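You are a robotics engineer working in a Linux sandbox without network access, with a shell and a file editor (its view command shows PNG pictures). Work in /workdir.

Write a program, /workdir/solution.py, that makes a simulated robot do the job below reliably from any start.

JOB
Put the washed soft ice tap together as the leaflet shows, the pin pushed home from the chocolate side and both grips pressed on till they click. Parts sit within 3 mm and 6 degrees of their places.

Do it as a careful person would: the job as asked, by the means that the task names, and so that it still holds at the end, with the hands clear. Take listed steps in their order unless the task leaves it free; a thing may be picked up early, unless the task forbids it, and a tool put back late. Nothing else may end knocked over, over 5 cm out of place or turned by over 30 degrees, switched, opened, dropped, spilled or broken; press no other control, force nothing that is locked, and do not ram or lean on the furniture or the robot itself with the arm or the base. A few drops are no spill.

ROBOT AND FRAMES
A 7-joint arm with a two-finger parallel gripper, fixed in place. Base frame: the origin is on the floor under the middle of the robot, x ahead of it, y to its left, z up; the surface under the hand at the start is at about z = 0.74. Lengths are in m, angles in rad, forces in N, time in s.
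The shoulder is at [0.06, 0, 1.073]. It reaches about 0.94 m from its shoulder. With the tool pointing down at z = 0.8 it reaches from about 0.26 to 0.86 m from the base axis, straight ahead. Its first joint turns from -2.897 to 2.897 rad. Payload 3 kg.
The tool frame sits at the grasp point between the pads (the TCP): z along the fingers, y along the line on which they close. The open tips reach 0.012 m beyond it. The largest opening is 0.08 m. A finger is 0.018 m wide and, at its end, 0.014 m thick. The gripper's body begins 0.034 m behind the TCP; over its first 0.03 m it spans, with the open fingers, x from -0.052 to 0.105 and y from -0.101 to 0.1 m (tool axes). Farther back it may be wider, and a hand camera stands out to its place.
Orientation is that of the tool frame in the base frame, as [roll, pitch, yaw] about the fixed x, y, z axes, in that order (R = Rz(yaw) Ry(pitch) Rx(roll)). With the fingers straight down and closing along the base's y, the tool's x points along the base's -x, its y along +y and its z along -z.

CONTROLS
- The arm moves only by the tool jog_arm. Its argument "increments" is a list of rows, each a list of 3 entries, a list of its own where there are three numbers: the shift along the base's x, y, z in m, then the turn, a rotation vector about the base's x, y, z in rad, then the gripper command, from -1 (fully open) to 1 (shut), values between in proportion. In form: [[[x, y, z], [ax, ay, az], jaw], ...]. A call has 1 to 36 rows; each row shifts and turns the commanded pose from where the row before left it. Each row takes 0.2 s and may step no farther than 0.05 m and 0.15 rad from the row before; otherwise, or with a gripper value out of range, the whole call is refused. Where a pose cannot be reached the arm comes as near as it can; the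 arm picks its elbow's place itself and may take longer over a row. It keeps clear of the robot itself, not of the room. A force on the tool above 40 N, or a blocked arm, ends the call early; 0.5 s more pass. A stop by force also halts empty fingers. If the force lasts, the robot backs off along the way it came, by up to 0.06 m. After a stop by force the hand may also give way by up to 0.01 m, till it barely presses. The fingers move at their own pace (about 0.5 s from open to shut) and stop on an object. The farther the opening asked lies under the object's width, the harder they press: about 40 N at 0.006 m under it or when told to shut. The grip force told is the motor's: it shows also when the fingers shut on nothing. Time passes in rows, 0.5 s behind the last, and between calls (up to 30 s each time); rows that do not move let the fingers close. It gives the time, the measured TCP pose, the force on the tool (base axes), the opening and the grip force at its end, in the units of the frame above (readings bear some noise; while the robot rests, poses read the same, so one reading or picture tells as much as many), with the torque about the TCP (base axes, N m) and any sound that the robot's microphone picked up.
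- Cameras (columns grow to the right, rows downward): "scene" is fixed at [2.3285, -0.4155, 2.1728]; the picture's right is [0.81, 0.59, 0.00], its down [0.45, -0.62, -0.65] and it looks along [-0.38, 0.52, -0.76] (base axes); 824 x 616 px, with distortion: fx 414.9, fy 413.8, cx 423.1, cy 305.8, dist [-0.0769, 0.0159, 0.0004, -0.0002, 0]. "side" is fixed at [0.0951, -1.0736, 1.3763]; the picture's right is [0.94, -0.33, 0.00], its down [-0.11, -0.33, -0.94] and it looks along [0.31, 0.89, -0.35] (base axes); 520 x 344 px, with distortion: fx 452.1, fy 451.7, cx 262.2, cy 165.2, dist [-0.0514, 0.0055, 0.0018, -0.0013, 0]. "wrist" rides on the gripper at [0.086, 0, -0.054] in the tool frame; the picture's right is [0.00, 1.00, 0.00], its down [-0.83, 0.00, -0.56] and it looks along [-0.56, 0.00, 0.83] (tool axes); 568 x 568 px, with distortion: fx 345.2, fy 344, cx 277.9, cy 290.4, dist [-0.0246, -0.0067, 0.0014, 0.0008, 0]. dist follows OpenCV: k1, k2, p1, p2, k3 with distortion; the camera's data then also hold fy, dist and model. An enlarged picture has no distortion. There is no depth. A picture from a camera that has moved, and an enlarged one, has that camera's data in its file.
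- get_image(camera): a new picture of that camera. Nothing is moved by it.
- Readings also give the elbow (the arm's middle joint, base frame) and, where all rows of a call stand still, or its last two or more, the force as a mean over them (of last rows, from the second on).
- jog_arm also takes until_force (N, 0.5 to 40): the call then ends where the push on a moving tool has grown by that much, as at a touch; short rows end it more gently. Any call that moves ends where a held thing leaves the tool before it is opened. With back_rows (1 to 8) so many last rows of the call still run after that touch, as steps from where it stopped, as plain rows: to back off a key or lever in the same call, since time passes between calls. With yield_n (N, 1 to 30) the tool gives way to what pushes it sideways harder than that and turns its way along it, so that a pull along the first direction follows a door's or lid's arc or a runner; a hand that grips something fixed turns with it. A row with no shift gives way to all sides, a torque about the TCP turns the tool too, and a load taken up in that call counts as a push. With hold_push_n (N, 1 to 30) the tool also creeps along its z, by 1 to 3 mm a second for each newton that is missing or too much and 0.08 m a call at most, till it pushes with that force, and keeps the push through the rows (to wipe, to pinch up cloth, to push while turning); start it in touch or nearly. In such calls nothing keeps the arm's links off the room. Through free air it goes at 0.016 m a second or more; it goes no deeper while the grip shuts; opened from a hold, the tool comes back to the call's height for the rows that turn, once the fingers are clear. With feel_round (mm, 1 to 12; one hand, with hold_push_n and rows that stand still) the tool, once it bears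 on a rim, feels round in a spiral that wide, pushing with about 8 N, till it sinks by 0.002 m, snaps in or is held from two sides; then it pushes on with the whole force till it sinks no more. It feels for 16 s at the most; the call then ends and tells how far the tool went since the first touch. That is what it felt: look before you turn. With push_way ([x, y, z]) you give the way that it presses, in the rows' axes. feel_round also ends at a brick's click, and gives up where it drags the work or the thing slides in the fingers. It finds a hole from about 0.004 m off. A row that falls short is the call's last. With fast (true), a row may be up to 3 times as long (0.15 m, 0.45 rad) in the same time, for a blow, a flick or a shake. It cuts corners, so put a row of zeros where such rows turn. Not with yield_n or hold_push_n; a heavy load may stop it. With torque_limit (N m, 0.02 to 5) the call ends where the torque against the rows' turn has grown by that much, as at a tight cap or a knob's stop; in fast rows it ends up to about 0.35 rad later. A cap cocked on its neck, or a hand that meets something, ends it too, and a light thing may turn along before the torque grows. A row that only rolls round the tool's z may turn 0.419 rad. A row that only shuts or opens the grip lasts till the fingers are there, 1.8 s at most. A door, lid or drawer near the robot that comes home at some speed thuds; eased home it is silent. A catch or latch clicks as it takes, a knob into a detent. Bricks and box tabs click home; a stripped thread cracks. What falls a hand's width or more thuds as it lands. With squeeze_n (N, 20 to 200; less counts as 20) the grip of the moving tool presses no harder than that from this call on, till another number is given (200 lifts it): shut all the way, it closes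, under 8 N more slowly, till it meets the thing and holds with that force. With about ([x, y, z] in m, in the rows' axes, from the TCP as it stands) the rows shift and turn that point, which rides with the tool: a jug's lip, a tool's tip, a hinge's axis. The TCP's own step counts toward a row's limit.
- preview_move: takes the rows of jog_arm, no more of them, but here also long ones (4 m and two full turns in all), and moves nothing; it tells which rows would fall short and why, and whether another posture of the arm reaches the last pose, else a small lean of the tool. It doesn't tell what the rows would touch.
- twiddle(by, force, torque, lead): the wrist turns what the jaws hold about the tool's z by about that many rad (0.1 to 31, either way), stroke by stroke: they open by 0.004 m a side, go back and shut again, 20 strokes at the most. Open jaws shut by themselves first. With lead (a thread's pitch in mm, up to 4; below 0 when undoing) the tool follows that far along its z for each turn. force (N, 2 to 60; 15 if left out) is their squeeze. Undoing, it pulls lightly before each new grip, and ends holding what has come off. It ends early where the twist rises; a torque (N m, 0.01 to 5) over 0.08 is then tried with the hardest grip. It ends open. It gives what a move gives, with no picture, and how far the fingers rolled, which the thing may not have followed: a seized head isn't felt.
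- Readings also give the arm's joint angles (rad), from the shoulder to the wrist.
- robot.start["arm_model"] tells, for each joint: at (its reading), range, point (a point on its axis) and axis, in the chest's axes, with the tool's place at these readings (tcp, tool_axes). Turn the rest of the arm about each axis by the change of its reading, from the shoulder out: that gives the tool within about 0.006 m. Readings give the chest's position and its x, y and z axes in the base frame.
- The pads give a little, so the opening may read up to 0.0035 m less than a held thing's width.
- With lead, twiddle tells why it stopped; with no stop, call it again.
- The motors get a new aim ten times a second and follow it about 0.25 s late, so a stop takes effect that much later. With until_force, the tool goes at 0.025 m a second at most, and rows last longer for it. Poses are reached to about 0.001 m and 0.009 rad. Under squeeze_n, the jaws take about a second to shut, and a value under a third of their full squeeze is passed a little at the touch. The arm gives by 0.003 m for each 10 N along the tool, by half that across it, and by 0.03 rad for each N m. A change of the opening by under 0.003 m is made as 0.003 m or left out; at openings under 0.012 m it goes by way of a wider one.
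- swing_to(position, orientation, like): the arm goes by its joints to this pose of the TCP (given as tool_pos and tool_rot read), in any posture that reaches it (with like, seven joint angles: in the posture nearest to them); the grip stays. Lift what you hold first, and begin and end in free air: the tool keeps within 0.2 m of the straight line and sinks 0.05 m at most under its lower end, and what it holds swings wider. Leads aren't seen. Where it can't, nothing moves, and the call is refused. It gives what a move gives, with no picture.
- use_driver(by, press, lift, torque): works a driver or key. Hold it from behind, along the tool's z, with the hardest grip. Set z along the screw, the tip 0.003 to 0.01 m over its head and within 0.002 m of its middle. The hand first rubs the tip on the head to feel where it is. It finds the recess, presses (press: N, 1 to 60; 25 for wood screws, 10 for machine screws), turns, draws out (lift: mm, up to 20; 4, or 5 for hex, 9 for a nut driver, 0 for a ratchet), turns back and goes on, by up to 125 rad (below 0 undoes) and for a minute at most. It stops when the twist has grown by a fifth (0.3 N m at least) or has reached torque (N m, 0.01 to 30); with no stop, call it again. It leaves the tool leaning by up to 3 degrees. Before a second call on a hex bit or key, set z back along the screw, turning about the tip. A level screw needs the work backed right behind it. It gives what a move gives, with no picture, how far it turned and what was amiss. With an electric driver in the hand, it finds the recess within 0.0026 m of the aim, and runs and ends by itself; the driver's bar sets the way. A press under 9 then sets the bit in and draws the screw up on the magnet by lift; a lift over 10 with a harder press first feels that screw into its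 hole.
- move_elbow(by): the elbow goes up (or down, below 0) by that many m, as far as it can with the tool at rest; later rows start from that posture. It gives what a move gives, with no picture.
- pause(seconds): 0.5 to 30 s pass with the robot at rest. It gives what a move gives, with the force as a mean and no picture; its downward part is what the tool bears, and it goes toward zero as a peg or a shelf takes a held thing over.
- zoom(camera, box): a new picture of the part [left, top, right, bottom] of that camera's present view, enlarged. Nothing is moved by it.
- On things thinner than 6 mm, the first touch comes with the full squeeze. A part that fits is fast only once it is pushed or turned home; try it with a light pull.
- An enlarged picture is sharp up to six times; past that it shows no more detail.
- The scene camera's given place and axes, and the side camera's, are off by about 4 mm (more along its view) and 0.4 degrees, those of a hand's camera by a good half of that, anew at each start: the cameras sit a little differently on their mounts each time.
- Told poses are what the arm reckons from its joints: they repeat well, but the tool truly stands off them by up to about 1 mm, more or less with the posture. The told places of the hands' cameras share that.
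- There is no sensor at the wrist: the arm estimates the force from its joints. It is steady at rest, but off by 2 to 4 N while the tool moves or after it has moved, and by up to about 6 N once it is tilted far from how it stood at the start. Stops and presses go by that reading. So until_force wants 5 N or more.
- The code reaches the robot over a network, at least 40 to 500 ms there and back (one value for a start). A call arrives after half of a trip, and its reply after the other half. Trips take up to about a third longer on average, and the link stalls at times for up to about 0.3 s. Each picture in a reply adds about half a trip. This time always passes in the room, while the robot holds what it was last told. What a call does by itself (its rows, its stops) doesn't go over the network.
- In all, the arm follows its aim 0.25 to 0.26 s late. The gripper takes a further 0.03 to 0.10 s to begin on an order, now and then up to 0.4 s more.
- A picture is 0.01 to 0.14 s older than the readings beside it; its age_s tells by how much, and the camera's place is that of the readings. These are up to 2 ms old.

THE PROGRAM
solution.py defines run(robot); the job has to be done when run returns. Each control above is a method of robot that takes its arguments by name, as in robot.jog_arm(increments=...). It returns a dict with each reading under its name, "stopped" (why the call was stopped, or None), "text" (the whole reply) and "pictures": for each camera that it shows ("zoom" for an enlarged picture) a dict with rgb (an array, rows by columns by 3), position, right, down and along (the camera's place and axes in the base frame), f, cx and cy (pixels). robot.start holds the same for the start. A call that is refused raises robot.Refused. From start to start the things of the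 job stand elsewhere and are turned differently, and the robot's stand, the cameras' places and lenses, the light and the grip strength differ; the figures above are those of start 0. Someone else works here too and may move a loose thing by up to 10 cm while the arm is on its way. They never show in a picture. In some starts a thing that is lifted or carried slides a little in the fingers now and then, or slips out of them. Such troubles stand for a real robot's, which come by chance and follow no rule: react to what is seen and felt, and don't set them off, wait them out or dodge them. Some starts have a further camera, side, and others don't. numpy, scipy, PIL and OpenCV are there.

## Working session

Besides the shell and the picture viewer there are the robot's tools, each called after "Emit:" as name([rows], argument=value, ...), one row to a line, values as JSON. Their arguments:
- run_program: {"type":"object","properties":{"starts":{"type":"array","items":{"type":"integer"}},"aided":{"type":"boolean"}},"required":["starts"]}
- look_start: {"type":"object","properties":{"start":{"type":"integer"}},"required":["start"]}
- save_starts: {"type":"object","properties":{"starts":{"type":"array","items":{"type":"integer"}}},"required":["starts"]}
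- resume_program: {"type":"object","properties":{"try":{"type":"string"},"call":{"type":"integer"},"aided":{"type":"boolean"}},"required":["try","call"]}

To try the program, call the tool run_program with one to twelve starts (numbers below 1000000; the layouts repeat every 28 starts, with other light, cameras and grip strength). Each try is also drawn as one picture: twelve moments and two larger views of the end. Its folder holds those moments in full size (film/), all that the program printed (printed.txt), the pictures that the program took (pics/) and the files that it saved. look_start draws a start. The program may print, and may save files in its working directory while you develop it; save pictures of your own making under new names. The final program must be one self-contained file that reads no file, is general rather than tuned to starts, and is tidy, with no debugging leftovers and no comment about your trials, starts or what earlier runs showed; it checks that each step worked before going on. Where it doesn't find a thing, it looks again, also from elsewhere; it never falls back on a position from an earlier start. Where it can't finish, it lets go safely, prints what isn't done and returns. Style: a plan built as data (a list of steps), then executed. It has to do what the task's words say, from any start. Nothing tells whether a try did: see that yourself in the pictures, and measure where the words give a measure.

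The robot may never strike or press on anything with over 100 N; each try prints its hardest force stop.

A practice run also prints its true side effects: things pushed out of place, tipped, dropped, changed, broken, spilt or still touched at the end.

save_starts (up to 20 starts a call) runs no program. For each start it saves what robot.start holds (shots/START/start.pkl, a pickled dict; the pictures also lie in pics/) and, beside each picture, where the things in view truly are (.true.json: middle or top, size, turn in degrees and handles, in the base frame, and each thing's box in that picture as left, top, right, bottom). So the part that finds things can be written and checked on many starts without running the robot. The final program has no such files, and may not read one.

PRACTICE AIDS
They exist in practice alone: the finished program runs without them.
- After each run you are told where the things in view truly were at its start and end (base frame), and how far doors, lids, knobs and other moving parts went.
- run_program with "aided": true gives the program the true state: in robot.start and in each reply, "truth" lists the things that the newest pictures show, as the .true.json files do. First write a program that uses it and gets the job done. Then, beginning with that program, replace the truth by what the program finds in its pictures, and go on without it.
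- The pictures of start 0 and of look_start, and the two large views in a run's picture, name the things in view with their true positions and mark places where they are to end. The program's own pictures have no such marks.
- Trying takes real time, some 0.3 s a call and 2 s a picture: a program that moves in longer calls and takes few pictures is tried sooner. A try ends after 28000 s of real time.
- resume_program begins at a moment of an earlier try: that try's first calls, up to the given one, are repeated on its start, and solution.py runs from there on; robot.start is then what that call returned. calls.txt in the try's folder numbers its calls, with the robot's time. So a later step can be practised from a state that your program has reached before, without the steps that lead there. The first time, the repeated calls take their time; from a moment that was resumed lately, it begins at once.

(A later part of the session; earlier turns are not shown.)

```bash
cd /workdir; cat src/d_search.py src/d_spot.py src/c_parts.py
```

```text
# ---------------------------------------------------------------- searching pictures by colour


def evidence(view, known):
    """Per colour and pixel: 1 where it shows, -2 on bare ground, 0 on the fingers, known things and the rim."""
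    unknown = np.ones(view.size[::-1], bool)
    for shape, at in [*view.blockers, *known]:
        unknown &= ~view.cover(shape.solids, at, 1.5 * MM)
    unknown[[0, -1]] = unknown[:, [0, -1]] = False
    ground = np.maximum(view.colours[WOOD], view.colours[BLUE])
    return (view.colours - (1 - view.colours) * (0.4 + 1.6 * ground)) * unknown


def colour_scores(views, maps, shape, poses, near):
    """How much of its own colours the shape covers at each of the poses; about 1 at best if it is near this place."""
    points = (apply_each(poses, shape.dots[:, :3]) - near).astype(np.float32)
    normals = (shape.dots[:, 3:6] @ poses[:, :3, :3].transpose(0, 2, 1)).astype(np.float32)
    colours, total = shape.dots[:, 6].astype(int), 0
    for view, colour_map in zip(views, maps):
        sight = (view.eye - near).astype(np.float32) - points
        size = np.maximum(np.einsum("nki,nki->nk", normals, sight), 0) * np.einsum("nki,nki->nk", sight, sight) ** -1.5
        pixels = (view.project(points + near) + 0.5).clip(0, view.size - 1).astype(int)
        total += np.sum(size * colour_map[colours, pixels[..., 1], pixels[..., 0]], 1) * np.sum((view.eye - near) ** 2)
    return 4 * total / (len(colours) * len(views))


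def pose_distances(shape, poses, other, turned):
    """How far a shape's points lie apart between each of the poses and another; turned shapes may spin."""
    marks = shape.middle + shape.radius * (np.array([Z, -Z]) if turned else np.vstack([np.eye(3), -np.eye(3)]))
    return np.linalg.norm(apply_each(poses, marks) - apply(other, marks), axis=2).max(1)


def distinct(shape, poses, scores, count, turned=False, apart=0.45):
    """The indices of the best poses that differ from one another."""
    scores, chosen = scores.copy(), []
    while len(chosen) < count and scores.max() > -np.inf:
        chosen.append(scores.argmax())
        scores[pose_distances(shape, poses, poses[chosen[-1]], turned) < apart * shape.radius] = -np.inf
    return chosen


def colour_search(views, maps, shape, poses, keep):
    """Let the best of these poses slide and spin by ever smaller random steps; gives poses and scores, best first."""
    random, poses = np.random.default_rng(0), np.asarray(poses)
    sizes = np.array([0.1 * shape.radius, 0.1 * shape.radius, 0, 0, 0, 0.12])

    def stepped(parents, steps):
        moved = parents.copy()
        moved[:, :3, :3] = turn(steps[:, 3:]) @ moved[:, :3, :3]
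        moved[:, :3, 3] += steps[:, :3]
        return moved

    near = np.median(poses[:, :3, 3], 0) + shape.middle
    for count, scales in ((3 * keep, (1, 1, 0.8, 0.8)), (keep, (0.8, 0.6, 0.6, 0.5, 0.4, 0.3, 0.2, 0.15)), (keep, ())):
        scores = colour_scores(views, maps, shape, poses, near)
        chosen = distinct(shape, poses, scores, count)
        poses, scores = poses[chosen], scores[chosen]
        for scale in scales:
            steps = random.normal(size=(len(poses), 30, 6)) * sizes * scale
            children = stepped(np.repeat(poses, 30, 0), steps.reshape(-1, 6))
            best = np.argsort(-colour_scores(views, maps, shape, children, near).reshape(-1, 30))[:, :5]
            poses = stepped(poses, np.take_along_axis(steps, best[..., None], 1).mean(1))
    return poses, scores


def blobs(view, colour_map, level, thinnest):
    """Patches of a colour that are so many m thick at least: places on that level, areas in m², pixel masks."""
    scale = view.f / (view.eye[2] - level)
    size = max(2, round(thinnest * scale))
    mask = cv2.morphologyEx((colour_map > 0).astype(np.uint8), cv2.MORPH_OPEN, np.ones((size, size), np.uint8))
    _, labels, stats, centres = cv2.connectedComponentsWithStats(mask)
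    places = view.on_level(centres, level)
    areas = stats[:, cv2.CC_STAT_AREA] * (view.depth(places) / view.f) ** 2
    return [(places[k], areas[k], labels == k) for k in 1 + np.argsort(-areas[1:])[:30]]


# ---------------------------------------------------------------- searching pictures by outline

SLANTS = 8


@lru_cache(maxsize=None)
def resting_poses(kind, propped):
    """The ways a part can rest over the origin, on the table or on a board; or propped on something, anyhow."""
    yaws = [spin(Z, yaw) for yaw in np.arange(0, 360, 2.5 if kind is PIN else 15 if propped else 7.5)]
    levels = [0, BOARD_TOP]
    if propped:
        ways = [(spin(X, tilt) @ spin(Z, roll), yaws, [0]) for tilt in range(15, 180, 5 if kind is PIN else 15)
                for roll in np.arange(0, 359, 360 if kind.turned else 15 / np.sin(np.radians(tilt)))]
    elif kind is PIN:
        ways = [(spin(X, 90), yaws, [13]), (spin(X, 93), yaws, levels)]
    elif kind.turned:
        ways = [(np.eye(4), yaws[:1], levels), (spin(X, 180), yaws[:1], levels), (spin(X, 90), yaws, levels),
                (spin(X, 100), yaws, [0]), (spin(X, 80), yaws, [0])]
        ways += [(spin(X, 151), yaws[::4], levels)] * (kind is GRIP)
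    else:
        ways = [(face, yaws, levels) for face in (np.eye(4), spin(Y, 92), spin(Y, -92), spin(X, 94), spin(X, -121))]
        ways += [(spin(heading(prop), 12) @ spin(Y, side), yaws, [0])
                 for side in (90, -90) for prop in np.radians([0, 90, 180, 270])]
    poses = []
    for face, turns, heights in ways:
        face = face @ shift(-kind.shape.middle)
        lowest = apply(face, kind.shape.corners)[:, 2].min()
        poses += [shift((height * MM - lowest) * Z) @ yaw @ face for yaw in turns for height in heights]
    return np.array(poses)


@lru_cache(maxsize=None)
def outline_from(shape, sight):
    """Some evenly picked edge points and their ways, as they show from this side of a shape."""
    points, ways = shape.lines(np.eye(4), shape.middle + 0.3 * unit(sight))[:2]
    picks = np.linspace(0, len(points) - 1, 56).astype(int)
    return np.stack([points[picks], ways[picks]])


def edge_maps(view, scale):
    """For each slant, how strong an edge of that slant is near each pixel; scale is in pixels to the m."""
    stride = max(1, round(0.45 * MM * scale))
    tones = view.tones(0.8 * stride)
    right, down = (np.roll(tones, -stride, axis) - np.roll(tones, stride, axis) for axis in (1, 0))
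    xx, xy, yy = (np.sum(a * b, 2) for a, b in ((right, right), (right, down), (down, down)))
    strength, slant = ramp(np.sqrt(xx + yy), 0.04, 0.22) ** 0.7, np.arctan2(2 * xy, xx - yy) / 2
    reach = 2 * round(1.2 * MM * scale) + 1
    maps = []
    for k in range(SLANTS):
        fitting = (strength * ramp(np.abs(np.cos(slant - k * np.pi / SLANTS)), 0.87, 0.97)).astype(np.float32)
        fitting = cv2.GaussianBlur(cv2.dilate(fitting, np.ones((reach, reach))), (0, 0), 0.8 * MM * scale)
        maps.append(fitting - 0.5 * cv2.blur(fitting, (4 * reach, 4 * reach)))
    maps = np.array(maps)
    maps[:, [0, -1]] = maps[:, :, [0, -1]] = 0.15
    for shape, at in view.blockers:
        maps[:, view.cover(shape.solids, at, 0.5 * MM)] = 0.25
    return maps


def outline_search(views, maps, kind, places, count, propped=False):
    """The resting poses over these places, which lie near one another, whose outlines show best; and their scores."""
    centre = places.mean(0)
    poses, scores = shift(centre) @ resting_poses(kind, propped), 0
    for view, edges in zip(views, maps):
        sights = unit(np.einsum("nji,nj->ni", poses[:, :3, :3], view.eye - poses[:, :3, 3]))
        lines = np.array([outline_from(kind.shape, tuple(sight)) for sight in np.rint(5 * sights).astype(int)])
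        points, ways = (lines @ poses[:, None, :3, :3].transpose(0, 1, 3, 2)).transpose(1, 0, 2, 3)
        points = points + poses[:, None, :3, 3]
        along = view.project(points + MM * ways) - view.project(points)
        slants = np.rint(np.arctan2(along[..., 0], -along[..., 1]) / np.pi * SLANTS).astype(np.int32) % SLANTS
        seen = ((points - view.eye) @ view.pose[:3, :3]).astype(np.float32).transpose(2, 0, 1)
        moves = ((places - centre) @ view.pose[:3, :3]).astype(np.float32)
        layers, found = slants * np.int32(edges[0].size), []
        for move in moves:
            scale = np.float32(view.f) / np.maximum(seen[2] + move[2], 0.01)
            column, row = (((seen[k] + move[k]) * scale + np.float32(view.centre[k] + 0.5))
                           .clip(0, int(view.size[k]) - 1).astype(np.int32) for k in (0, 1))
            found.append(edges.ravel()[layers + row * np.int32(view.size[0]) + column].mean(1))
        scores = scores + np.array(found) / len(views)
    best = np.argsort(-scores, axis=None)[:count]
    place, rest = np.unravel_index(best, scores.shape)
    poses = poses[rest]
    poses[:, :3, 3] += places[place] - centre
    return poses, scores[place, rest]


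def grid(middle, reach, step):
    offsets = np.arange(-int(reach / step), int(reach / step) + 1) * step
    places = np.array(list(itertools.product(offsets, offsets, [0])))
    return middle + places[np.linalg.norm(places, axis=1) <= reach]


def overlaps(shape, at, things):
    """Whether a shape at this pose would lie well inside one of the things."""
    cloud = apply(at, np.vstack([shape.cloud[::3], *(solid.middle for solid in shape.solids)]))
    return any(other.distance(apply(inverse(place), cloud)).min() < -5 * MM for other, place in things)


def recognise(views, kind, places, known, propped, guesses):
    """The pose of a part that lies over one of these places or at a guess, and how well the pictures bear it out."""
    shape, middle = kind.shape, places.mean(0)
    edges = [edge_maps(view, view.f / view.depth(middle + 0.02 * Z)) for view in views]
    poses, scores = outline_search(views, edges, kind, places, 3000, propped)
    scores = scores + 0.15 * colour_scores(views, [evidence(view, []) for view in views], shape, poses, middle)
    poses = [at for at in poses[distinct(shape, poses, scores, 40, kind.turned, 0.2)] if not overlaps(shape, at, known)]
    stiffness = spring((4, 4, 4), (8, 8, 8)) if propped else spring((4, 4, 2), (4, 4, 8))
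    at, quality = best_fit(views, shape, [*guesses, *poses[:10]], (3, 2.2, 1.5, 1, 0.6), stiffness, blockers=known,
                           enough=0.88)
    if propped and quality:
        again = best_fit(views, shape, [at], (4, 3, 2.2, 1.5, 1, 0.6), stiffness, blockers=known)
        return again if again[1] > quality else (at, quality)
    return at, quality


def skin_pixels(view, shape, at, known):
    """The rows and columns in which a shape's skin shows, and the colours that it should have there."""
    points, normals = apply(at, shape.dots[:, :3]), shape.dots[:, 3:6] @ at[:3, :3].T
    pixels = view.project(points)
    shows = view.contains(pixels) & (np.sum(normals * unit(view.eye - points), 1) > 0.35)
    shows &= shape.shown(at, view.eye, points, [*view.blockers, *known])
    return *pixels[shows, ::-1].round().astype(int).T, shape.dots[shows, 6].astype(int)


def colour_share(views, shape, at, known):
    """How much of a shape's skin has its own colour in the pictures; a mere glimpse of it counts for less."""
    shares = []
    for view in views:
        rows, columns, colours = skin_pixels(view, shape, at, known)
        shares += [*view.colours[colours, rows, columns]]
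    return np.sum(shares) / max(len(shares), 20 * len(views))


def lever_flavour(views, at, known):
    """Which lever lies at this pose: the chocolate one is darker and redder than the table."""
    browns = []
    for view in views:
        rows, columns, _ = skin_pixels(view, VANILLA.shape, at, known)
        browns += [*(view.hues[0] - view.tint[0] - 0.3 * view.hues[2])[rows, columns]]
    return CHOCOLATE if browns and np.median(browns) > 0.3 else VANILLA


def suggestions(views, kinds, places, known):
    """Rows of a score, a kind and a place where wide pictures seem to show such a part, best first."""
    probes = places + 15 * MM * Z
    shows, bare = [], np.zeros(len(places), bool)
    for view in views:
        ground = cv2.blur(np.maximum(view.colours[WOOD], view.colours[BLUE]), (9, 9))
        pixels = view.project(probes)
        shown = view.contains(pixels, 10)
        for shape, at in [*known, *view.blockers]:
            shown[shown] = ~shape.hides(at, view.eye, probes[shown])
        column, row = pixels[shown].astype(int).T
        bare[shown] |= cv2.erode(ground, np.ones((11, 11)))[row, column] > 0.6
        shows.append(shown)
    tiles = {}
    for place, shown in zip(places[~bare], np.transpose(shows)[~bare]):
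        if shown.any():
            tiles.setdefault(tuple(place[:2] // 0.05), []).append((place, shown))
    edges = [edge_maps(view, view.f / (view.eye[2] - places[0, 2])) for view in views]
    colours, found = [evidence(view, []) for view in views], []
    for kind in dict.fromkeys(kinds):
        middles, scores = [np.zeros((0, 3))], [[]]
        for tile in tiles.values():
            members, shown = map(np.array, zip(*tile))
            chosen = np.flatnonzero(shown.sum(0) >= 0.7 * shown.sum(0).max())
            seeing, their_edges, their_colours = ([items[k] for k in chosen] for items in (views, edges, colours))
            poses, outlines = outline_search(seeing, their_edges, kind, members, 40)
            tones = colour_scores(seeing, their_colours, kind.shape, poses, members[0])
            middles.append(apply_each(poses, kind.shape.middle[None])[:, 0])
            scores.append(outlines + 0.2 * np.minimum(tones, 0.6) - 0.03 * (len(chosen) == 1))
        middles, scores = np.vstack(middles), np.concatenate(scores)
        for _ in range(kinds.count(kind) + 2):
            if len(scores) and scores.max() > 0.3:
                found.append((scores.max(), kind, middles[scores.argmax()]))
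                scores[np.linalg.norm((middles - found[-1][2])[:, :2], axis=1) < 22 * MM] = 0
    return sorted(found, key=lambda row: -row[0])


# ---------------------------------------------------------------- the things on the table (sizes in mm)

PLATE_TOP, DECK, BORE_FLOOR = 12.5, 98, 48
PIVOT_Y, PIVOT_Z = -21.5, 109.1
BORE_X, BORE_Y = 28, 12.5
BLOCK_HALF = 52
BLOCK_TOPS = (DECK, 109, 121)  # the deck, the levers' forks and the lugs
BOARD_TOP = 10
STEM_TOP = 57
TALLEST = 80


def valve_shape():
    """Origin under the foot, z toward the head."""
    return Shape([Solid(lathe([(9.5, 0), (12, 3), (12, 49.7)]), WHITE),
                  Solid(lathe([(5, 48), (5, 68)], 24), WHITE),
                  Solid(lathe([(12, 66), (12, 77), (11, 78)]), WHITE)],
                 [mark(ring(12.05, height), RED, out=way * Z)
                  for height, way in ((8.2, -1), (10.3, 1), (36.2, -1), (38.3, 1))])


def lever_shape(colour):
    """Origin in the hub, x along the pin, y toward the fork, z along the stem."""
    prong = ((5.6, 27), (9, 27), (9, 43), (7.7, 43), (5.6, 38))
    return Shape([Solid(along_x(lathe([(11, -9), (11, 9)])), colour),
                  Solid(rounded_box((-7, 7), (-6, 6), (5, STEM_TOP), 1.7), colour),
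                  Solid(box((-9, 9), (5, 28.3), (-10.8, 0)), colour),
                  *[Solid([(side * x, y, z) for x, y in prong for z in (-10.8, 0)], colour) for side in (-1, 1)],
                  Solid(lathe([(3.5, 55), (3.5, 64.8), (2.4, 67)], 24), STEEL)],
                 [mark(along_x(ring(4.9, side * 9)), PLAIN, side * X) for side in (-1, 1)])


def pin_shape():
    """Origin under the head, z toward the tip."""
    return Shape([Solid(lathe([(8, -20), (9, -19), (9, -1), (8, 0)]), RED),
                  Solid(lathe([(3, -1), (3, 102), (1.2, 109)], 24), STEEL)], spacing=2)


def grip_shape():
    """Origin in the mouth of the hole, z toward the dome."""
    return Shape([Solid(lathe([(10.4, 0), (11.8, 11.7), (12.3, 18.5), (11, 24.5), (6, 27.6)]), BLACK)],
                 [mark(ring(5.3, 0), PLAIN, -Z)], spacing=2)


def block_shape():
    """Origin under the plate's middle, x toward the chocolate side, y toward the back."""
    front = -37.5
    solids = [Solid(box((-BLOCK_HALF, BLOCK_HALF), (front, 35.4), (38.6, DECK)), WHITE)]
    marks, patches = [], []
    pivot = np.array([0, PIVOT_Y, PIVOT_Z])
    for low, high in ((-BLOCK_HALF, -37.7), (-18.3, 18.3), (37.7, BLOCK_HALF)):
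        solids.append(Solid(along_x(lathe([(11, low), (11, high)])) + pivot, WHITE))
        solids.append(Solid(box((low, high), (PIVOT_Y - 8.8, PIVOT_Y + 8.8), (DECK - 0.1, PIVOT_Z - 6)), WHITE))
        marks += [mark(along_x(ring(4.85, x)) + pivot, PLAIN, way) for x, way in ((low, -X), (high, X))]
    for side, colour in ((-1, YELLOW), (1, BROWN)):
        bore = np.array([side * BORE_X, BORE_Y, DECK])
        marks.append(mark(ring(12.4, 0) + bore, PLAIN, Z))
        patches.append(Solid(lathe([(12.4, -1), (12.4, 1)], 16) + bore, BLACK))
        label = [(side * x, front, z) for x, z in ((5, 61.8), (49, 61.8), (49, 84), (5, 84))]
        marks.append(mark(label, colour, -Y))
        patches.append(Solid(box((side * 5, side * 49), (front - 1, front + 1), (61.8, 84)), colour))
    solids.append(Solid(box((-35.8, 35.8), (35.4, 47), (PLATE_TOP, 91.9)), STEEL))
    return Shape(solids, marks, patches, [Solid(box((-85, 85), (-65, 65), (0, PLATE_TOP)), STEEL)],
                 spacing=4, dots=900)


def valve_board_shape():
    seats = [Solid(lathe([(17, 5), (17, 22)], 24) + (x, 35, 0), BLUE) for x in (-35, 35)]
    pegs = [Solid(lathe([(3, 5), (3, 15)], 8) + (x, -35, 0), BLUE) for x in (-35, 35)]
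    return Shape([Solid(box((-75, 75), (-75, 75), (0, BOARD_TOP)), BLUE), *seats, *pegs],
                 [mark(ring(12.7, 22) + (x, 35, 0), PLAIN, Z) for x in (-35, 35)], spacing=5, dots=700)


def lever_board_shape():
    cradles = [Solid(box((x - 4, x + 4), (-62, -28), (5, 24)), BLUE) for x in (-35, 43)]
    return Shape([Solid(box((-85, 85), (-75, 75), (0, BOARD_TOP)), BLUE), *cradles], spacing=5, dots=700)


def leaflet_shape():
    """Origin under the middle of the stand, whose printed face looks along -y."""
    return Shape([Solid([(x, y, z) for x in (-210, 210) for y, z in ((-96.5, 0), (96.5, 0), (38, 265))], PAPER)],
                 spacing=9, dots=900)


def finger_pieces(side, opening, grown=0.0):
    """One finger in the tool's frame: the tip with the pad, and the shank that leans outward from it."""
    def piece(sections):
        return [(x * (half + grown), side * (opening / 2 / MM + y), z)
                for z, half, inner, outer in sections for x in (-1, 1) for y in (inner - grown, outer + grown)]
    return [piece([(11.5 + grown, 9, 0, 14), (-8 - grown, 9.5, 0, 15)]),
            piece([(-8, 9.5, 3, 15), (-24, 10.5, 11, 26), (-40, 10.5, 2, 26)])]


@lru_cache(maxsize=None)
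def fingers_shape(opening):
    """What the hand's camera sees of the hand, a little enlarged."""
    pieces = [piece for side in (-1, 1) for piece in finger_pieces(side, opening, 0.8)]
    pieces.append(box((-21, 21), (-102, 102), (-60, -33)))
    return Shape([Solid(piece, PLAIN) for piece in pieces], spacing=20)


@dataclass(frozen=True, eq=False)
class Kind:
    """A sort of thing: its model, the colour that it is found by, and whether it is turned about its z."""
    name: str
    shape: Shape
    colour: int
    turned: bool = False

    def nearest(self, target, at):
        """The pose that looks like the target and takes the least turn from the given one."""
        return frame(target[:3, 2], at[:3, 1], target[:3, 3]) if self.turned else target


@dataclass(eq=False)
class Thing:
    kind: Kind
    at: np.ndarray

    @property
    def middle(self):
        return apply(self.at, self.kind.shape.middle)


LEAFLET = Kind("leaflet", leaflet_shape(), PAPER)
BLOCK = Kind("tap block", block_shape(), WHITE)
LEVER_BOARD = Kind("lever board", lever_board_shape(), BLUE)
VALVE_BOARD = Kind("valve board", valve_board_shape(), BLUE)
VALVE = Kind("valve", valve_shape(), WHITE, turned=True)
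VANILLA = Kind("vanilla lever", lever_shape(YELLOW), YELLOW)
CHOCOLATE = Kind("chocolate lever", lever_shape(BROWN), BROWN)
PIN = Kind("pin", pin_shape(), RED, turned=True)
GRIP = Kind("grip", grip_shape(), BLACK, turned=True)
OVER_THE_DECK = Shape([Solid(box((-BLOCK_HALF, BLOCK_HALF), (-38, 38), (DECK, DECK + TALLEST)), PLAIN)], spacing=8)
FIXTURES = (LEAFLET, BLOCK, LEVER_BOARD, VALVE_BOARD)
LEVERS = (VANILLA, CHOCOLATE)
PARTS = (VALVE, VALVE, *LEVERS, PIN, GRIP, GRIP)
```

```bash
cd /workdir; cat src/e_arm.py src/f_room.py src/i_plan.py; cat t51.py tail_drop.py
```

```text
# ---------------------------------------------------------------- the robot's controls

WIDEST = 80 * MM


class Trouble(Exception):
    """Something didn't go as planned; the step may be tried again."""


def cut_up(move, pace):
    """A shift and turn as equal steps of so many m at most."""
    count = int(max(np.linalg.norm(move[:3]) / pace, np.linalg.norm(move[3:]) / 0.1) + 0.999)
    return np.tile(move / max(count, 1), (count, 1))


class Arm:
    """The arm, the jaws and the hand's camera, worked by poses."""

    def __init__(self, robot):
        self.robot, self.kinematics = robot, Kinematics(robot.start)
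        self.read(robot.start)
        self.aim, self.asked = self.tool, self.width
        self.lens = View(robot.start["pictures"]["wrist"])
        self.pairs, self.heard = [], ""
        self.match_camera(self.lens.told)

    def read(self, reading):
        self.reading = reading
        self.tool = pose(Rotation.from_euler("xyz", reading["tool_rot"]).as_matrix(), reading["tool_pos"])

    def match_camera(self, told):
        """From all pictures so far: the camera's mount on the tool, and the standing bias of its told pose."""
        self.pairs.append((self.tool, told))
        first = inverse(self.pairs[0][0]) @ self.pairs[0][1]
        rows = [np.hstack([tool[:3, :3], np.eye(3)]) for tool, _ in self.pairs] + [0.25 * np.eye(6)[3:]]
        misfits = [difference(camera, tool @ first).reshape(2, 3).T for tool, camera in self.pairs] + [np.zeros((3, 2))]
        solution = np.linalg.lstsq(np.vstack(rows), np.vstack(misfits), rcond=None)[0]
        self.mount, self.bias = nudge(first, solution[:3].T.ravel()), solution[3:].T.ravel()
        self.tool = nudge(told, -self.bias) @ inverse(self.mount)

    @property
    def joints(self):
        return np.array(self.reading["joint angles"])

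    @property
    def width(self):
        return self.reading["grip_width"]

    @property
    def empty(self):
        """Whether the jaws have shut on nothing."""
        return self.width < 2.5 * MM

    @property
    def stopped(self):
        """Why the last move ended early, if it did."""
        return self.reading["stopped"] or next((key for key in self.reading if key.startswith("out of reach")), None)

    def ask(self, control, **arguments):
        try:
            return control(**arguments)
        except self.robot.Refused as refusal:
            raise Trouble(f"the robot refused: {refusal}") from refusal

    def rows(self, steps, **options):
        """Send steps to the arm, which takes them to a tenth of a millimetre; tell whether it made them all."""
        jaw = float(np.clip(1 - 2 * self.asked / WIDEST, -1, 1))
        steps = np.diff(np.cumsum(steps, 0).round(4), axis=0, prepend=0).round(4)
        increments = [[step[:3].tolist(), step[3:].tolist(), jaw] for step in steps]
        for done in range(0, len(steps), 36):
            self.read(self.ask(self.robot.jog_arm, increments=increments[done:done + 36], **options))
            self.heard += self.reading.get("heard") or ""
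            if self.stopped:
                return False
        return True

    def jaws(self, opening):
        self.asked = min(opening, WIDEST)
        self.rows(np.zeros((1, 6)))

    def jog(self, target, pace=12 * MM, **options):
        """Go straight to the target at so many m a row; tell whether nothing stopped the move."""
        whole = difference(target, self.aim)
        if self.rows(cut_up(whole, pace), **options):
            self.aim = target
            return True
        if "row's line" in self.stopped:
            share = (self.tool[:3, 3] - self.aim[:3, 3]) @ whole[:3] / max(whole[:3] @ whole[:3], 1e-12)
            self.aim = nudge(self.aim, share * whole)
        else:
            self.aim = self.tool
        return False

    def swing(self, target, joints):
        """Go to a pose by the joints; where the arm finds no way of its own, lead it along that path by rows."""
        try:
            self.read(self.ask(self.robot.swing_to, position=target[:3, 3].tolist(), like=joints.tolist(),
                               orientation=Rotation.from_matrix(target[:3, :3]).as_euler("xyz").tolist()))
        except Trouble:
            count = int(np.abs(joints - self.joints).sum() / 0.08) + 2
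            tools = [self.aim, *self.kinematics.forward(np.linspace(self.joints, joints, count)[1:-1])[0], target]
            steps = [cut_up(difference(after, before), 40 * MM) for before, after in zip(tools, tools[1:])]
            self.rows(np.vstack(steps), until_force=15)
        self.aim = self.tool if self.stopped else target
        if self.stopped:
            raise Trouble(f"a move ended early: {self.stopped}")

    def picture(self, around=None):
        """The hand camera's picture; if points are given, enlarged to a square that holds them."""
        if around is None:
            picture = self.ask(self.robot.get_image, camera="wrist")["pictures"]["wrist"]
        else:
            self.lens.pose = self.tool @ self.mount
            pixels, size = self.lens.project(around), self.lens.size.min()
            side = int(np.clip(np.ptp(pixels, axis=0).max(), size / 6, size))
            corner = ((pixels.min(0) + pixels.max(0) - side) / 2).clip(0, self.lens.size - side).astype(int)
            box = [*corner.tolist(), *(corner + side).tolist()]
            picture = self.ask(self.robot.zoom, camera="wrist", box=box)["pictures"]["zoom"]
        self.match_camera(frame(picture["along"], picture["down"], picture["position"]))
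        return picture


# ---------------------------------------------------------------- keeping clear of things

FINGER = [Solid(piece, PLAIN) for piece in finger_pieces(1, 0)]
PALM = [Solid(piece, PLAIN) for piece in (
    [(x * half, y * 102, z) for z, half in ((-34, 19), (-60, 25), (-100, 33)) for x in (-1, 1) for y in (-1, 1)],
    box((-53, 0), (-17, 17), (-80, -44)),
    box((0, 111), (-17, 17), (-110, -45)),
    lathe([(55, -100), (90, -125), (90, -175)], 10))]
SIGHT = 40 * MM


def hand_corners(opening):
    finger = np.vstack([solid.corners for solid in FINGER]) + Y * opening / 2
    return np.vstack([finger, finger * (1, -1, 1), *(solid.corners for solid in PALM)])


def hand_distance(points, opening, fingers=True):
    """How near the nearest of these points, given in the tool's frame, comes to the hand."""
    if not len(points):
        return SIGHT
    folded = np.column_stack([points[:, 0], np.abs(points[:, 1]) - opening / 2, points[:, 2]])
    return min([solid.distance(points).min() for solid in PALM]
               + [solid.distance(folded).min() for solid in FINGER if fingers])


def in_box(columns, corners, border):
    """Which points, given as columns, lie in the box round the corners or so near to it."""
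    return np.all((columns > corners.min(0)[:, None] - border) & (columns < corners.max(0)[:, None] + border), 0)


class Obstacles:
    """The table and some things on it, for telling how far the robot would keep from them, up to SIGHT."""

    def __init__(self, table, things):
        self.table, self.things = table, list(things)
        self.cloud = np.vstack([np.zeros((1, 3)), *(apply(at, shape.cloud) for shape, at in self.things)])
        self.tree = cKDTree(self.cloud)

    def point_gaps(self, points):
        gaps = np.minimum(points[:, 2] - self.table, SIGHT)
        for shape, at in self.things:
            local = at[:3, :3].T @ (points - at[:3, 3]).T
            near = in_box(local, shape.corners, SIGHT) & (gaps > 0)
            if near.any():
                gaps[near] = np.minimum(gaps[near], shape.distance(local[:, near].T))
        return gaps

    def hand_gaps(self, tools, opening, load=None):
        """For each tool pose the gap round the hand and round its load, a cloud in the tool's frame."""
        corners = hand_corners(opening)
        points = apply_each(tools, corners if load is None else np.vstack([corners, load]))
        gaps = self.point_gaps(points.reshape(-1, 3)).reshape(len(tools), -1).min(1)
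        cloud = self.cloud.T[:, in_box(self.cloud.T, points.reshape(-1, 3), SIGHT)]
        for k in np.flatnonzero(gaps > 0):
            local = tools[k, :3, :3].T @ (cloud - tools[k, :3, 3:])
            gaps[k] = min(gaps[k], hand_distance(local[:, in_box(local, corners, SIGHT / 2)].T, opening))
        return gaps

    def link_gaps(self, points, axes):
        """For each posture, given by its joints' places and axes, the gap round the forearm and the wrist."""
        elbow, wrist, flange, side = points[:, 3], points[:, 5], points[:, 6], 70 * MM * axes[:, 5]
        over_flange = flange + axes[:, 6] * np.sum((wrist - flange) * axes[:, 6], 1, keepdims=True)
        balls = np.stack([elbow, (2 * elbow + wrist) / 3, (elbow + 2 * wrist) / 3 + side, wrist + side, wrist,
                          over_flange, flange], 1)
        gaps = np.minimum(self.tree.query(balls, distance_upper_bound=0.15)[0], balls[..., 2] - self.table)
        return np.minimum((gaps - np.array([100, 95, 72, 70, 70, 78, 80]) * MM).min(1), SIGHT)


def find_route(kinematics, obstacles, joints, goal, goal_joints, opening, load=None):
    """Poses and postures to swing through, clear of everything and no higher than need be, or None."""
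    def gaps(postures):
        tools, points, axes = kinematics.forward(postures)
        return tools, np.minimum(obstacles.hand_gaps(tools, opening, load), obstacles.link_gaps(points, axes))

    def passable(first, last):
        count = int(np.abs(last - first) @ (0.8, 0.8, 0.6, 0.6, 0.3, 0.35, 0.15) / (12 * MM)) + 3
        share = np.linspace(0, 1, count)
        tools, room = gaps(first + share[:, None] * (last - first))
        places = tools[:, :3, 3]
        travelled = np.linalg.norm(np.diff(apply_each(tools, hand_corners(opening)), axis=0), axis=2).max(1)
        travelled = np.r_[0, np.cumsum(travelled)]
        needed = np.minimum(0.7 * room[0] + 0.07 * travelled, 0.7 * room[-1] + 0.07 * (travelled[-1] - travelled)) - MM
        stray = np.linalg.norm(places - places[0] - share[:, None] * (places[-1] - places[0]), axis=1).max()
        sag = min(places[0, 2], places[-1, 2]) - places[:, 2].min()
        return np.all(room >= np.minimum(needed, 18 * MM)) and stray < 0.15 and sag < 0.035

    def raised(tool, posture):
        inward = unit((kinematics.shoulder - tool[:3, 3]) * (1, 1, 0))
        return [(shift(up * Z + back * inward) @ tool, posture)
                for up, back in ((0.04, 0), (0.09, 0), (0.08, 0.06), (0.16, 0.04), (0.16, 0.16), (0.26, 0.2))]

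    start = kinematics.forward(joints)[0][0]
    if passable(joints, goal_joints):
        return [(goal, goal_joints)]
    stops = raised(start, joints) + raised(goal, goal_joints)
    for share, up, reach in itertools.product((0.5, 0.25, 0.75), (0.17, 0.26, 0.38), (0.56, 0.45)):
        posture = joints + share * (goal_joints - joints)
        tool = kinematics.forward(posture)[0][0]
        place = kinematics.shoulder * (1, 1, 0) + reach * heading(posture[0]) + (obstacles.table + up) * Z
        stops.append((pose(tool[:3, :3], place), posture))
    postures, reached = kinematics.solve(*zip(*stops), settle=0.3)
    usable = reached & (kinematics.margin(postures) > 0.05) & (gaps(postures)[1] > 10 * MM)
    nodes = [(start, joints), *((stop[0], posture) for stop, posture, ok in zip(stops, postures, usable) if ok),
             (goal, goal_joints)]
    queue, visited = [(0.0, [0])], set()
    while queue:
        queue.sort()
        cost, path = queue.pop(0)
        here = path[-1]
        if here in visited or (here and not passable(nodes[path[-2]][1], nodes[here][1])):
            continue
        if here == len(nodes) - 1:
            return [nodes[k] for k in path[1:]]
        visited.add(here)
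        queue += [(cost + 0.05 + np.linalg.norm(node[0][:3, 3] - nodes[here][0][:3, 3]), [*path, k])
                  for k, node in enumerate(nodes) if k not in visited]
    return None


# ---------------------------------------------------------------- the plan


@dataclass(frozen=True, eq=False)
class Nearing:
    """The block is drawn toward the robot by this distance and turned by up to this angle, if the work needs it."""
    words: str
    distance: float
    degrees: float


@dataclass(frozen=True, eq=False)
class Step:
    """A part and its seat, in the block's frame.

    The part comes along the way from so far off (lead), and meets the seat at depth from home. It is pushed with
    force at most, up to over past home; where it catches, it is tried so far aside (play). It may be let go of on the
    way, where it stands short of home by a rest.
    """
    words: str
    kind: Kind
    home: np.ndarray
    way: np.ndarray
    lead: float
    depth: float
    force: float
    over: float
    play: float
    rests: tuple = (0.0,)
    clearance: float = 0.0
    clicks: bool = False


def valve_step(words, side):
    return Step(words, VALVE, shift(np.array([side * BORE_X, BORE_Y, BORE_FLOOR]) * MM), -Z,
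                lead=80 * MM, depth=50 * MM, force=10, over=3 * MM, play=1.5 * MM)


def lever_step(words, kind, side):
    return Step(words, kind, shift(np.array([side * BORE_X, PIVOT_Y, PIVOT_Z]) * MM), Y,
                lead=68 * MM, depth=54 * MM, force=8, over=0.3 * MM, play=0.9 * MM, clearance=1.5 * MM)


def pin_step(words):
    return Step(words, PIN, frame(-X, Z, np.array([BLOCK_HALF, PIVOT_Y, PIVOT_Z]) * MM), -X,
                lead=122 * MM, depth=109 * MM, force=8, over=3 * MM, play=2 * MM,
                rests=(0.0, 30 * MM, 55 * MM, 75 * MM))


def grip_step(words, side):
    return Step(words, GRIP, shift(np.array([side * BORE_X, PIVOT_Y, PIVOT_Z + STEM_TOP - 0.7]) * MM), -Z,
                lead=35 * MM, depth=10 * MM, force=32, over=9 * MM, play=1.5 * MM, clicks=True)


FITTINGS = [
    valve_step("drop a valve into the vanilla bore", -1),
    valve_step("drop a valve into the chocolate bore", 1),
    lever_step("slide the vanilla lever onto its valve", VANILLA, -1),
    lever_step("slide the chocolate lever onto its valve", CHOCOLATE, 1),
    pin_step("push the pin home from the chocolate side"),
    grip_step("press a grip onto the vanilla lever", -1),
    grip_step("press a grip onto the chocolate lever", 1),
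]
LAST_LOOK = [step for step in FITTINGS[:-1] if step.kind in (PIN, GRIP)]
PLAN = [Nearing("bring the block within reach", 40 * MM, 22), *FITTINGS, *LAST_LOOK]
from viz import *
import collections
class Fake(Scene):
    def __init__(s,e,files):
        s.things=[Thing(ALL[k],at) for k,at in e['things']]; s.table=e['table']; s.e=e; s.files=list(files); s.held=None; s.seated={}; s.used=[]
    def look(s,*a,**k):
        if not s.files: raise Trouble('no more')
        v=View(loadpic(s.files.pop(0)),s.e['tint']); t=nudge(v.told,-s.e['bias']); v.pose=t@s.e['corr']
        v.blockers=[(fingers_shape(round(s.e['width'],3)),t@inverse(s.e['mount']))]; s.used.append(v); return v
def cases(d):
    E=pickle.load(open(d+'/examined.pkl','rb')); L=[l.split() for l in open(d+'/calls.txt')]; P=[int(l[0]) for l in L if l[-1] in('zoom','get_image')]
    F=[f for f in sorted(glob.glob(d+'/pics/*.png'),key=lambda f:int(os.path.basename(f).split('_')[0])) if not os.path.basename(f).startswith('000')]
    N=sorted(E)+[10**9]
    for n,m in zip(N,N[1:]):
        yield n,E[n],[f for f,p in zip(F,P) if n<p<=m][:2]
if __name__=='__main__':
  top=sys.argv[1]=='top'
  for d in sys.argv[2:]:
    out=[]
    for n,e,files in cases(d):
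        if (e['place'][2]>e['table']+0.09)!=top: continue
        sc=Fake(e,files)
        try: r=sc.examine(ALL[e['kind']],e['place']); 
        except Trouble: out.append(f"{n}:more"); continue
        if r:
            T=[np.linalg.norm(np.array(t['centre'])-r.middle)*1000 for t in e['truth'] if KINDS.get(t['name']) is r.kind]
            known=placed(t for t in sc.things if t.kind.colour!=BLUE and t is not r)
            out.append(f"{n}:{r.kind.name[:3]} e{min(T,default=999):.0f} c{colour_share(sc.used,r.kind.shape,r.at,known):.2f} n{sum(len(skin_pixels(v,r.kind.shape,r.at,known)[0]) for v in sc.used)}")
        else: out.append(f"-{len(sc.used)}")
    print(d[5:],*out,sep=' | ',flush=True)

RNG = np.random.default_rng(int(time.time() * 1000) % 2 ** 31); DROPS = []
_follow = Scene.follow
def _drop_follow(sc, route):
    who = sys._getframe(1).f_code.co_name
    if sc.held and who == 'put' and len(DROPS) < 3 and sc.held.kind not in DROPS and RNG.random() < 0.55:
        arm, block = sc.arm, sc.the(BLOCK).at
        qs, legs, q0 = [], [], arm.joints
        for k, (tool, q) in enumerate(route):
            qs += list(np.linspace(q0, q, 30)[1:]); legs += [k] * 29; q0 = q
        tools = sc.kinematics.forward(np.array(qs))[0]
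        mids = apply_each(tools @ sc.held.at, sc.held.kind.shape.middle[None])[:, 0]
        far = np.linalg.norm((mids - block[:3, 3])[:, :2], axis=1)
        near = np.flatnonzero(far < 0.055)
        travelled = np.r_[0, np.cumsum(np.linalg.norm(np.diff(mids, axis=0), axis=1))]
        k = RNG.choice(near) if len(near) and RNG.random() < 0.7 else np.searchsorted(travelled, RNG.random() * travelled[-1])
        if RNG.random() < 0.25: k = len(qs) - 1
        _follow(sc, route[:legs[k]] + [(tools[k], qs[k])])
        DROPS.append(sc.held.kind); log('INJECT', sc.held.kind.name, (apply(inverse(block), mids[k]) * 1000).round())
        arm.jaws(arm.width + 12 * MM); arm.rows(np.zeros((4, 6))); sc.held = None
        raise Trouble('injected drop')
    _follow(sc, route)
Scene.follow = _drop_follow
```

```bash
cd /workdir; grep -v "^   [0-9]" runs/029_start15/log.txt | cut -c1-170 | head -60; cat tail_dev.py | head -90
```

```text
SURVEY cpu1
   REFUSED swing_to it found no way there; nothing moved
MEASURE_BLOCK cpu34
TROUBLE in measure_block: no place to look from
RECOVER cpu34
SURVEY cpu34
MEASURE_BLOCK cpu38
FIND_PARTS cpu41
EXAMINE pin [591. 379. 762.] cpu59
  fit recognise q0.75 at[593.7 380.5 757. ] tilt93 d[-0.4  1.1  0.7][-0.1  0.4 -1.1] true[-1.7 -1.5  5. ]
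  fit recognise q0.62 at[592.8 379.1 760.4] tilt92 d[-1.3 -0.3  4.2][ 1.   1.1 -0.4] true[-0.8 -0.1  1.6]
  fit recognise q0.70 at[592.7 378.6 761.9] tilt90 d[-1.1 -1.9  4.9][2.5 1.4 1.2] true[-0.7  0.4  0.1]
  fit recognise q0.70 at[592.6 378.5 762.2] tilt90 d[-0.1 -0.   0.3][ 2.  -1.1  0.1] true[-0.6  0.5 -0.2]
  examine -> pin
EXAMINE grip [387. 683. 752.] cpu62
  fit recognise q0.85 at[388.1 684.1 753.6] tilt87 d[1.  0.6 1.7][-2.4 -2.2  1. ] true[ 0.9  0.9 -1.6]
  fit recognise q0.90 at[389.3 684.7 751.9] tilt88 d[-0.8  1.3 -0.4][4.3 6.2 0.8] true[-0.3  0.3  0.1]
  examine -> grip
EXAMINE vanilla lever [571. 455. 789.] cpu63
  fit recognise q0.93 at[570.7 457.3 788.6] tilt0 d[-0.5 -1.1 -0. ][-0.2 -0.2 -3.6] true[-0.7 -0.3  0.4]
  fit recognise q0.90 at[570.8 457.  789.2] tilt0 d[-0.3 -1.5  0.5][-0.  -0.1 -3.9] true[-0.8  0.  -0.2]
  examine -> vanilla lever
EXAMINE valve [327. 715. 789.] cpu64
  fit recognise q0.89 at[327.  715.1 789.5] tilt0 d[-0.2 -0.3  0.9][ 0.2 -0.2  2.7] true[ 0.   0.9 -0.5]
  fit recognise q0.89 at[327.4 715.6 788.9] tilt0 d[0.3 0.1 0.2][-0.  0.  1.] true[-0.4  0.4  0.1]
  examine -> valve
EXAMINE chocolate lever [643. 435. 789.] cpu66
  fit recognise q0.91 at[641.5 436.2 787.7] tilt0 d[-1.7  0.7 -1. ][-0.2 -0.1 -0.9] true[ 0.5 -0.2  1.3]
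  fit recognise q0.90 at[642.1 435.5 789.2] tilt0 d[-1.   0.   0.6][-0.1 -0.1 -1. ] true[-0.1  0.5 -0.2]
  examine -> chocolate lever
EXAMINE grip [307. 847. 752.] cpu67
  fit recognise q0.58 at[319.  848.4 755. ] tilt152 d[-0.2  1.   0.4][ 0.5 -1.  30.3] true[  70.  -163.4   -3. ]
  fit recognise q0.57 at[321.6 849.4 751.4] tilt90 d[ 2.4  2.  -3.2][-66.1  -0.7  81.9] true[  67.4 -164.4    0.6]
  fit recognise q0.59 at[321.4 848.7 751.9] tilt92 d[-0.2 -0.8  0.5][ 1.2  1.8 -0.7] true[  67.6 -163.7    0.1]
  examine -> None
EXAMINE valve [311. 839. 789.] cpu68
  fit recognise q0.86 at[309.  838.5 788.9] tilt0 d[ 0.9 -0.9  0.2][0.  0.  0.2] true[-1.   0.5  0.1]
  fit recognise q0.81 at[309.  838.5 789.1] tilt0 d[ 0.9 -0.9  0.4][ 0.1 -0.  -0.5] true[-1.   0.5 -0.1]
  examine -> valve
EXAMINE grip [399. 119. 762.] cpu70
  fit recognise q0.43 at[416.9 125.3 762. ] tilt91 d[ 2.8 -6.1  9.7][-12.3  -2.   79.1] true[-27.9 559.7 -10. ]
  fit recognise q0.47 at[395.8 140.3 755.2] tilt103 d[-18.3   8.8  -1.6][ 50.8 -53.1  -3.8] true[ -6.8 544.7  -3.2]
  fit recognise q0.48 at[395.3 140.1 756.6] tilt103 d[-0.5 -0.2  1.3][-0.6  0.7  0. ] true[ -6.3 544.9  -4.6]
  examine -> None
EXAMINE grip [331. 715. 752.] cpu71
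  fit recognise q0.88 at[312.1 731.5 751.8] tilt89 d[-4.   1.1 -0.2][ 0.6 -0.7  4.5] true[ 76.9 -46.5   0.2]
  fit recognise q0.25 at[315.2 728.1 762.7] tilt88 d[ 3.1 -3.4 10.9][ 0.6 -0.6  6.4] true[ 73.8 -43.1 -10.7]
  fit recognise q0.28 at[314.9 728.  763.5] tilt89 d[-0.2 -0.1  0.8][-0.4  0.1  1.3] true[ 74.1 -43.  -11.5]
  examine -> None
SEARCH_FARTHER cpu72
EXAMINE grip [540. 619. 838.] cpu72
  fit recognise q0.50 at[538.6 605.4 851.8] tilt1 d[ 4.1 -1.4 -0.8][-81.1 140.2  36.8] true[-149.6   79.6  -99.8]
  fit recognise q0.50 at[538.6 605.5 851.9] tilt1 d[ 4.1 -1.3 -1.8][-10.1  -9.9 -29.8] true[-149.6   79.5  -99.9]
  fit recognise q0.50 at[538.9 605.1 852.6] tilt0 d[ 0.4 -0.4  0.7][-1.1 -0.5 -0.3] true[-149.9   79.9 -100.6]
  examine -> None
EXAMINE grip [514. 668. 838.] cpu73
  fit recognise q0.58 at[528.  687.2 849.9] tilt97 d[ 20.2  46.1 -23.7][ -0.9  -3.4 -88.4] true[-139.    -2.2  -97.9]
  fit recognise q0.63 at[526.7 689.5 849.9] tilt69 d[ 0.9  0.4 -1.4][-4.5 -3.9 -3.3] true[-137.7   -4.5  -97.9]
  fit recognise q0.66 at[526.9 689.5 850. ] tilt69 d[0.2 0.  0.1][ 0.1 -0.2 -1.4] true[-137.9   -4.5  -98. ]
  examine -> None

import sys, traceback
def _wrap_fit():
    g = globals(); bf = best_fit
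    def spy_fit(views, shape, starts, *a, **k):
        at, q = bf(views, shape, starts, *a, **k)
        who = sys._getframe(1).f_code.co_name
        if who not in ('calibrate', 'find_standing') and at is not None:
            d = difference(at @ shift(shape.middle), starts[0] @ shift(shape.middle))
            mid = apply(at, shape.middle)
            T = [t for t in ROBOT.last.get('truth') or [] if (KINDS.get(t['name']) or BLOCK).shape is shape and (t['name'] in KINDS or 'block' in t['name'])]
            tr = min([(np.array(t['centre']) - mid) * 1000 for t in T], key=np.linalg.norm, default='')
            log(f'  fit {who} q{q:.2f} at{(mid*1000).round(1)} tilt{np.degrees(angle(at[:3,2],Z)):.0f} d{(d[:3]*1000).round(1)}{np.degrees(d[3:]).round(1)}', tr if isinstance(tr, str) else f'true{tr.round(1)}')
        return at, q
    g['best_fit'] = spy_fit
_wrap_fit()
def _trace(cls, *names):
    for name in names:
        def wrap(f, name=name):
            def g(self, *a, **k):
                t0 = time.process_time()
                d = []
                for x in a:
                    if isinstance(x, Step): d.append(x.words)
                    elif isinstance(x, Kind): d.append(x.name)
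                    elif isinstance(x, Grasp): d.append(f'grasp z{x.tool[:3,2].round(2)} p{(x.tool[:3,3]*1000).round()} c{x.cost:.1f}')
                    elif isinstance(x, Reach): d.append(f'reach z{x.tool[:3,2].round(2)} c{x.cost:.1f} o{x.opening*1000:.0f}' + ' askew' * x.askew + ' drawn' * x.drawn)
                    elif isinstance(x, float): d.append(round(x, 3))
                    elif isinstance(x, np.ndarray) and x.size == 3: d.append((x*1000).round())
                name in ('miss', 'awkwardness') or log(f'{name.upper()}', *d, f'cpu{t0:.0f}')
                try: r = f(self, *a, **k)
                except Trouble as e:
                    log(f'TROUBLE in {name}: {e}'); raise
                if isinstance(r, (bool, float, np.bool_, np.ndarray)): log(f'  {name} ->', np.round(r * 1000, 1) if name in ('miss', 'press') else r)
                return r
            return g
        setattr(cls, name, wrap(getattr(cls, name)))
_trace(Fitter, 'draw_near', 'slide_block', 'make_way', 'put_block_back', 'awkwardness', 'miss', 'pick', 'grasp', 'put', 'set_down', 'insert', 'press', 'is_home', 'push', 'recover')
_trace(Scene, 'survey', 'measure_block', 'examine', 'look_about', 'find_parts', 'search_farther')
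_pk = Fitter.pick
def _pick(self, step):
    try: return _pk(self, step)
    except Trouble as e:
        sc = self.scene
        if "can't be taken" in str(e): pickle.dump(dict(things=[(t.kind.name, t.at) for t in sc.things], seated={FITTINGS.index(k): sc.things.index(v) for k, v in sc.seated.items()}, table=sc.table, free=sc.free_places, joints=sc.arm.joints), open(f'scene{ROBOT.n}.pkl', 'wb'))
        raise
Fitter.pick = _pick
_ex = Scene.examine
def _examine(sc, kind, place, guesses=()):
    n = ROBOT.n; state = dict(things=[(t.kind.name, t.at) for t in sc.things], table=sc.table, bias=sc.arm.bias, corr=sc.correction, tint=sc.tint, kind=kind.name, place=place, mount=sc.arm.mount, width=sc.arm.width)
    r = _ex(sc, kind, place, guesses); state['truth'] = ROBOT.last.get('truth'); EX[n] = state; pickle.dump(EX, open('examined.pkl', 'wb'))
    log('  examine ->', r and r.kind.name); return r
Scene.examine = _examine; EX = {}
_run = run
def run(robot):
    global ROBOT
    ROBOT = Spy(robot); t0 = time.time()
    try: _run(ROBOT)
    except Exception:
        log(traceback.format_exc()); raise
    finally: print(f'calls {ROBOT.n} cpu {time.process_time():.0f} real {time.time()-t0:.0f}')
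```

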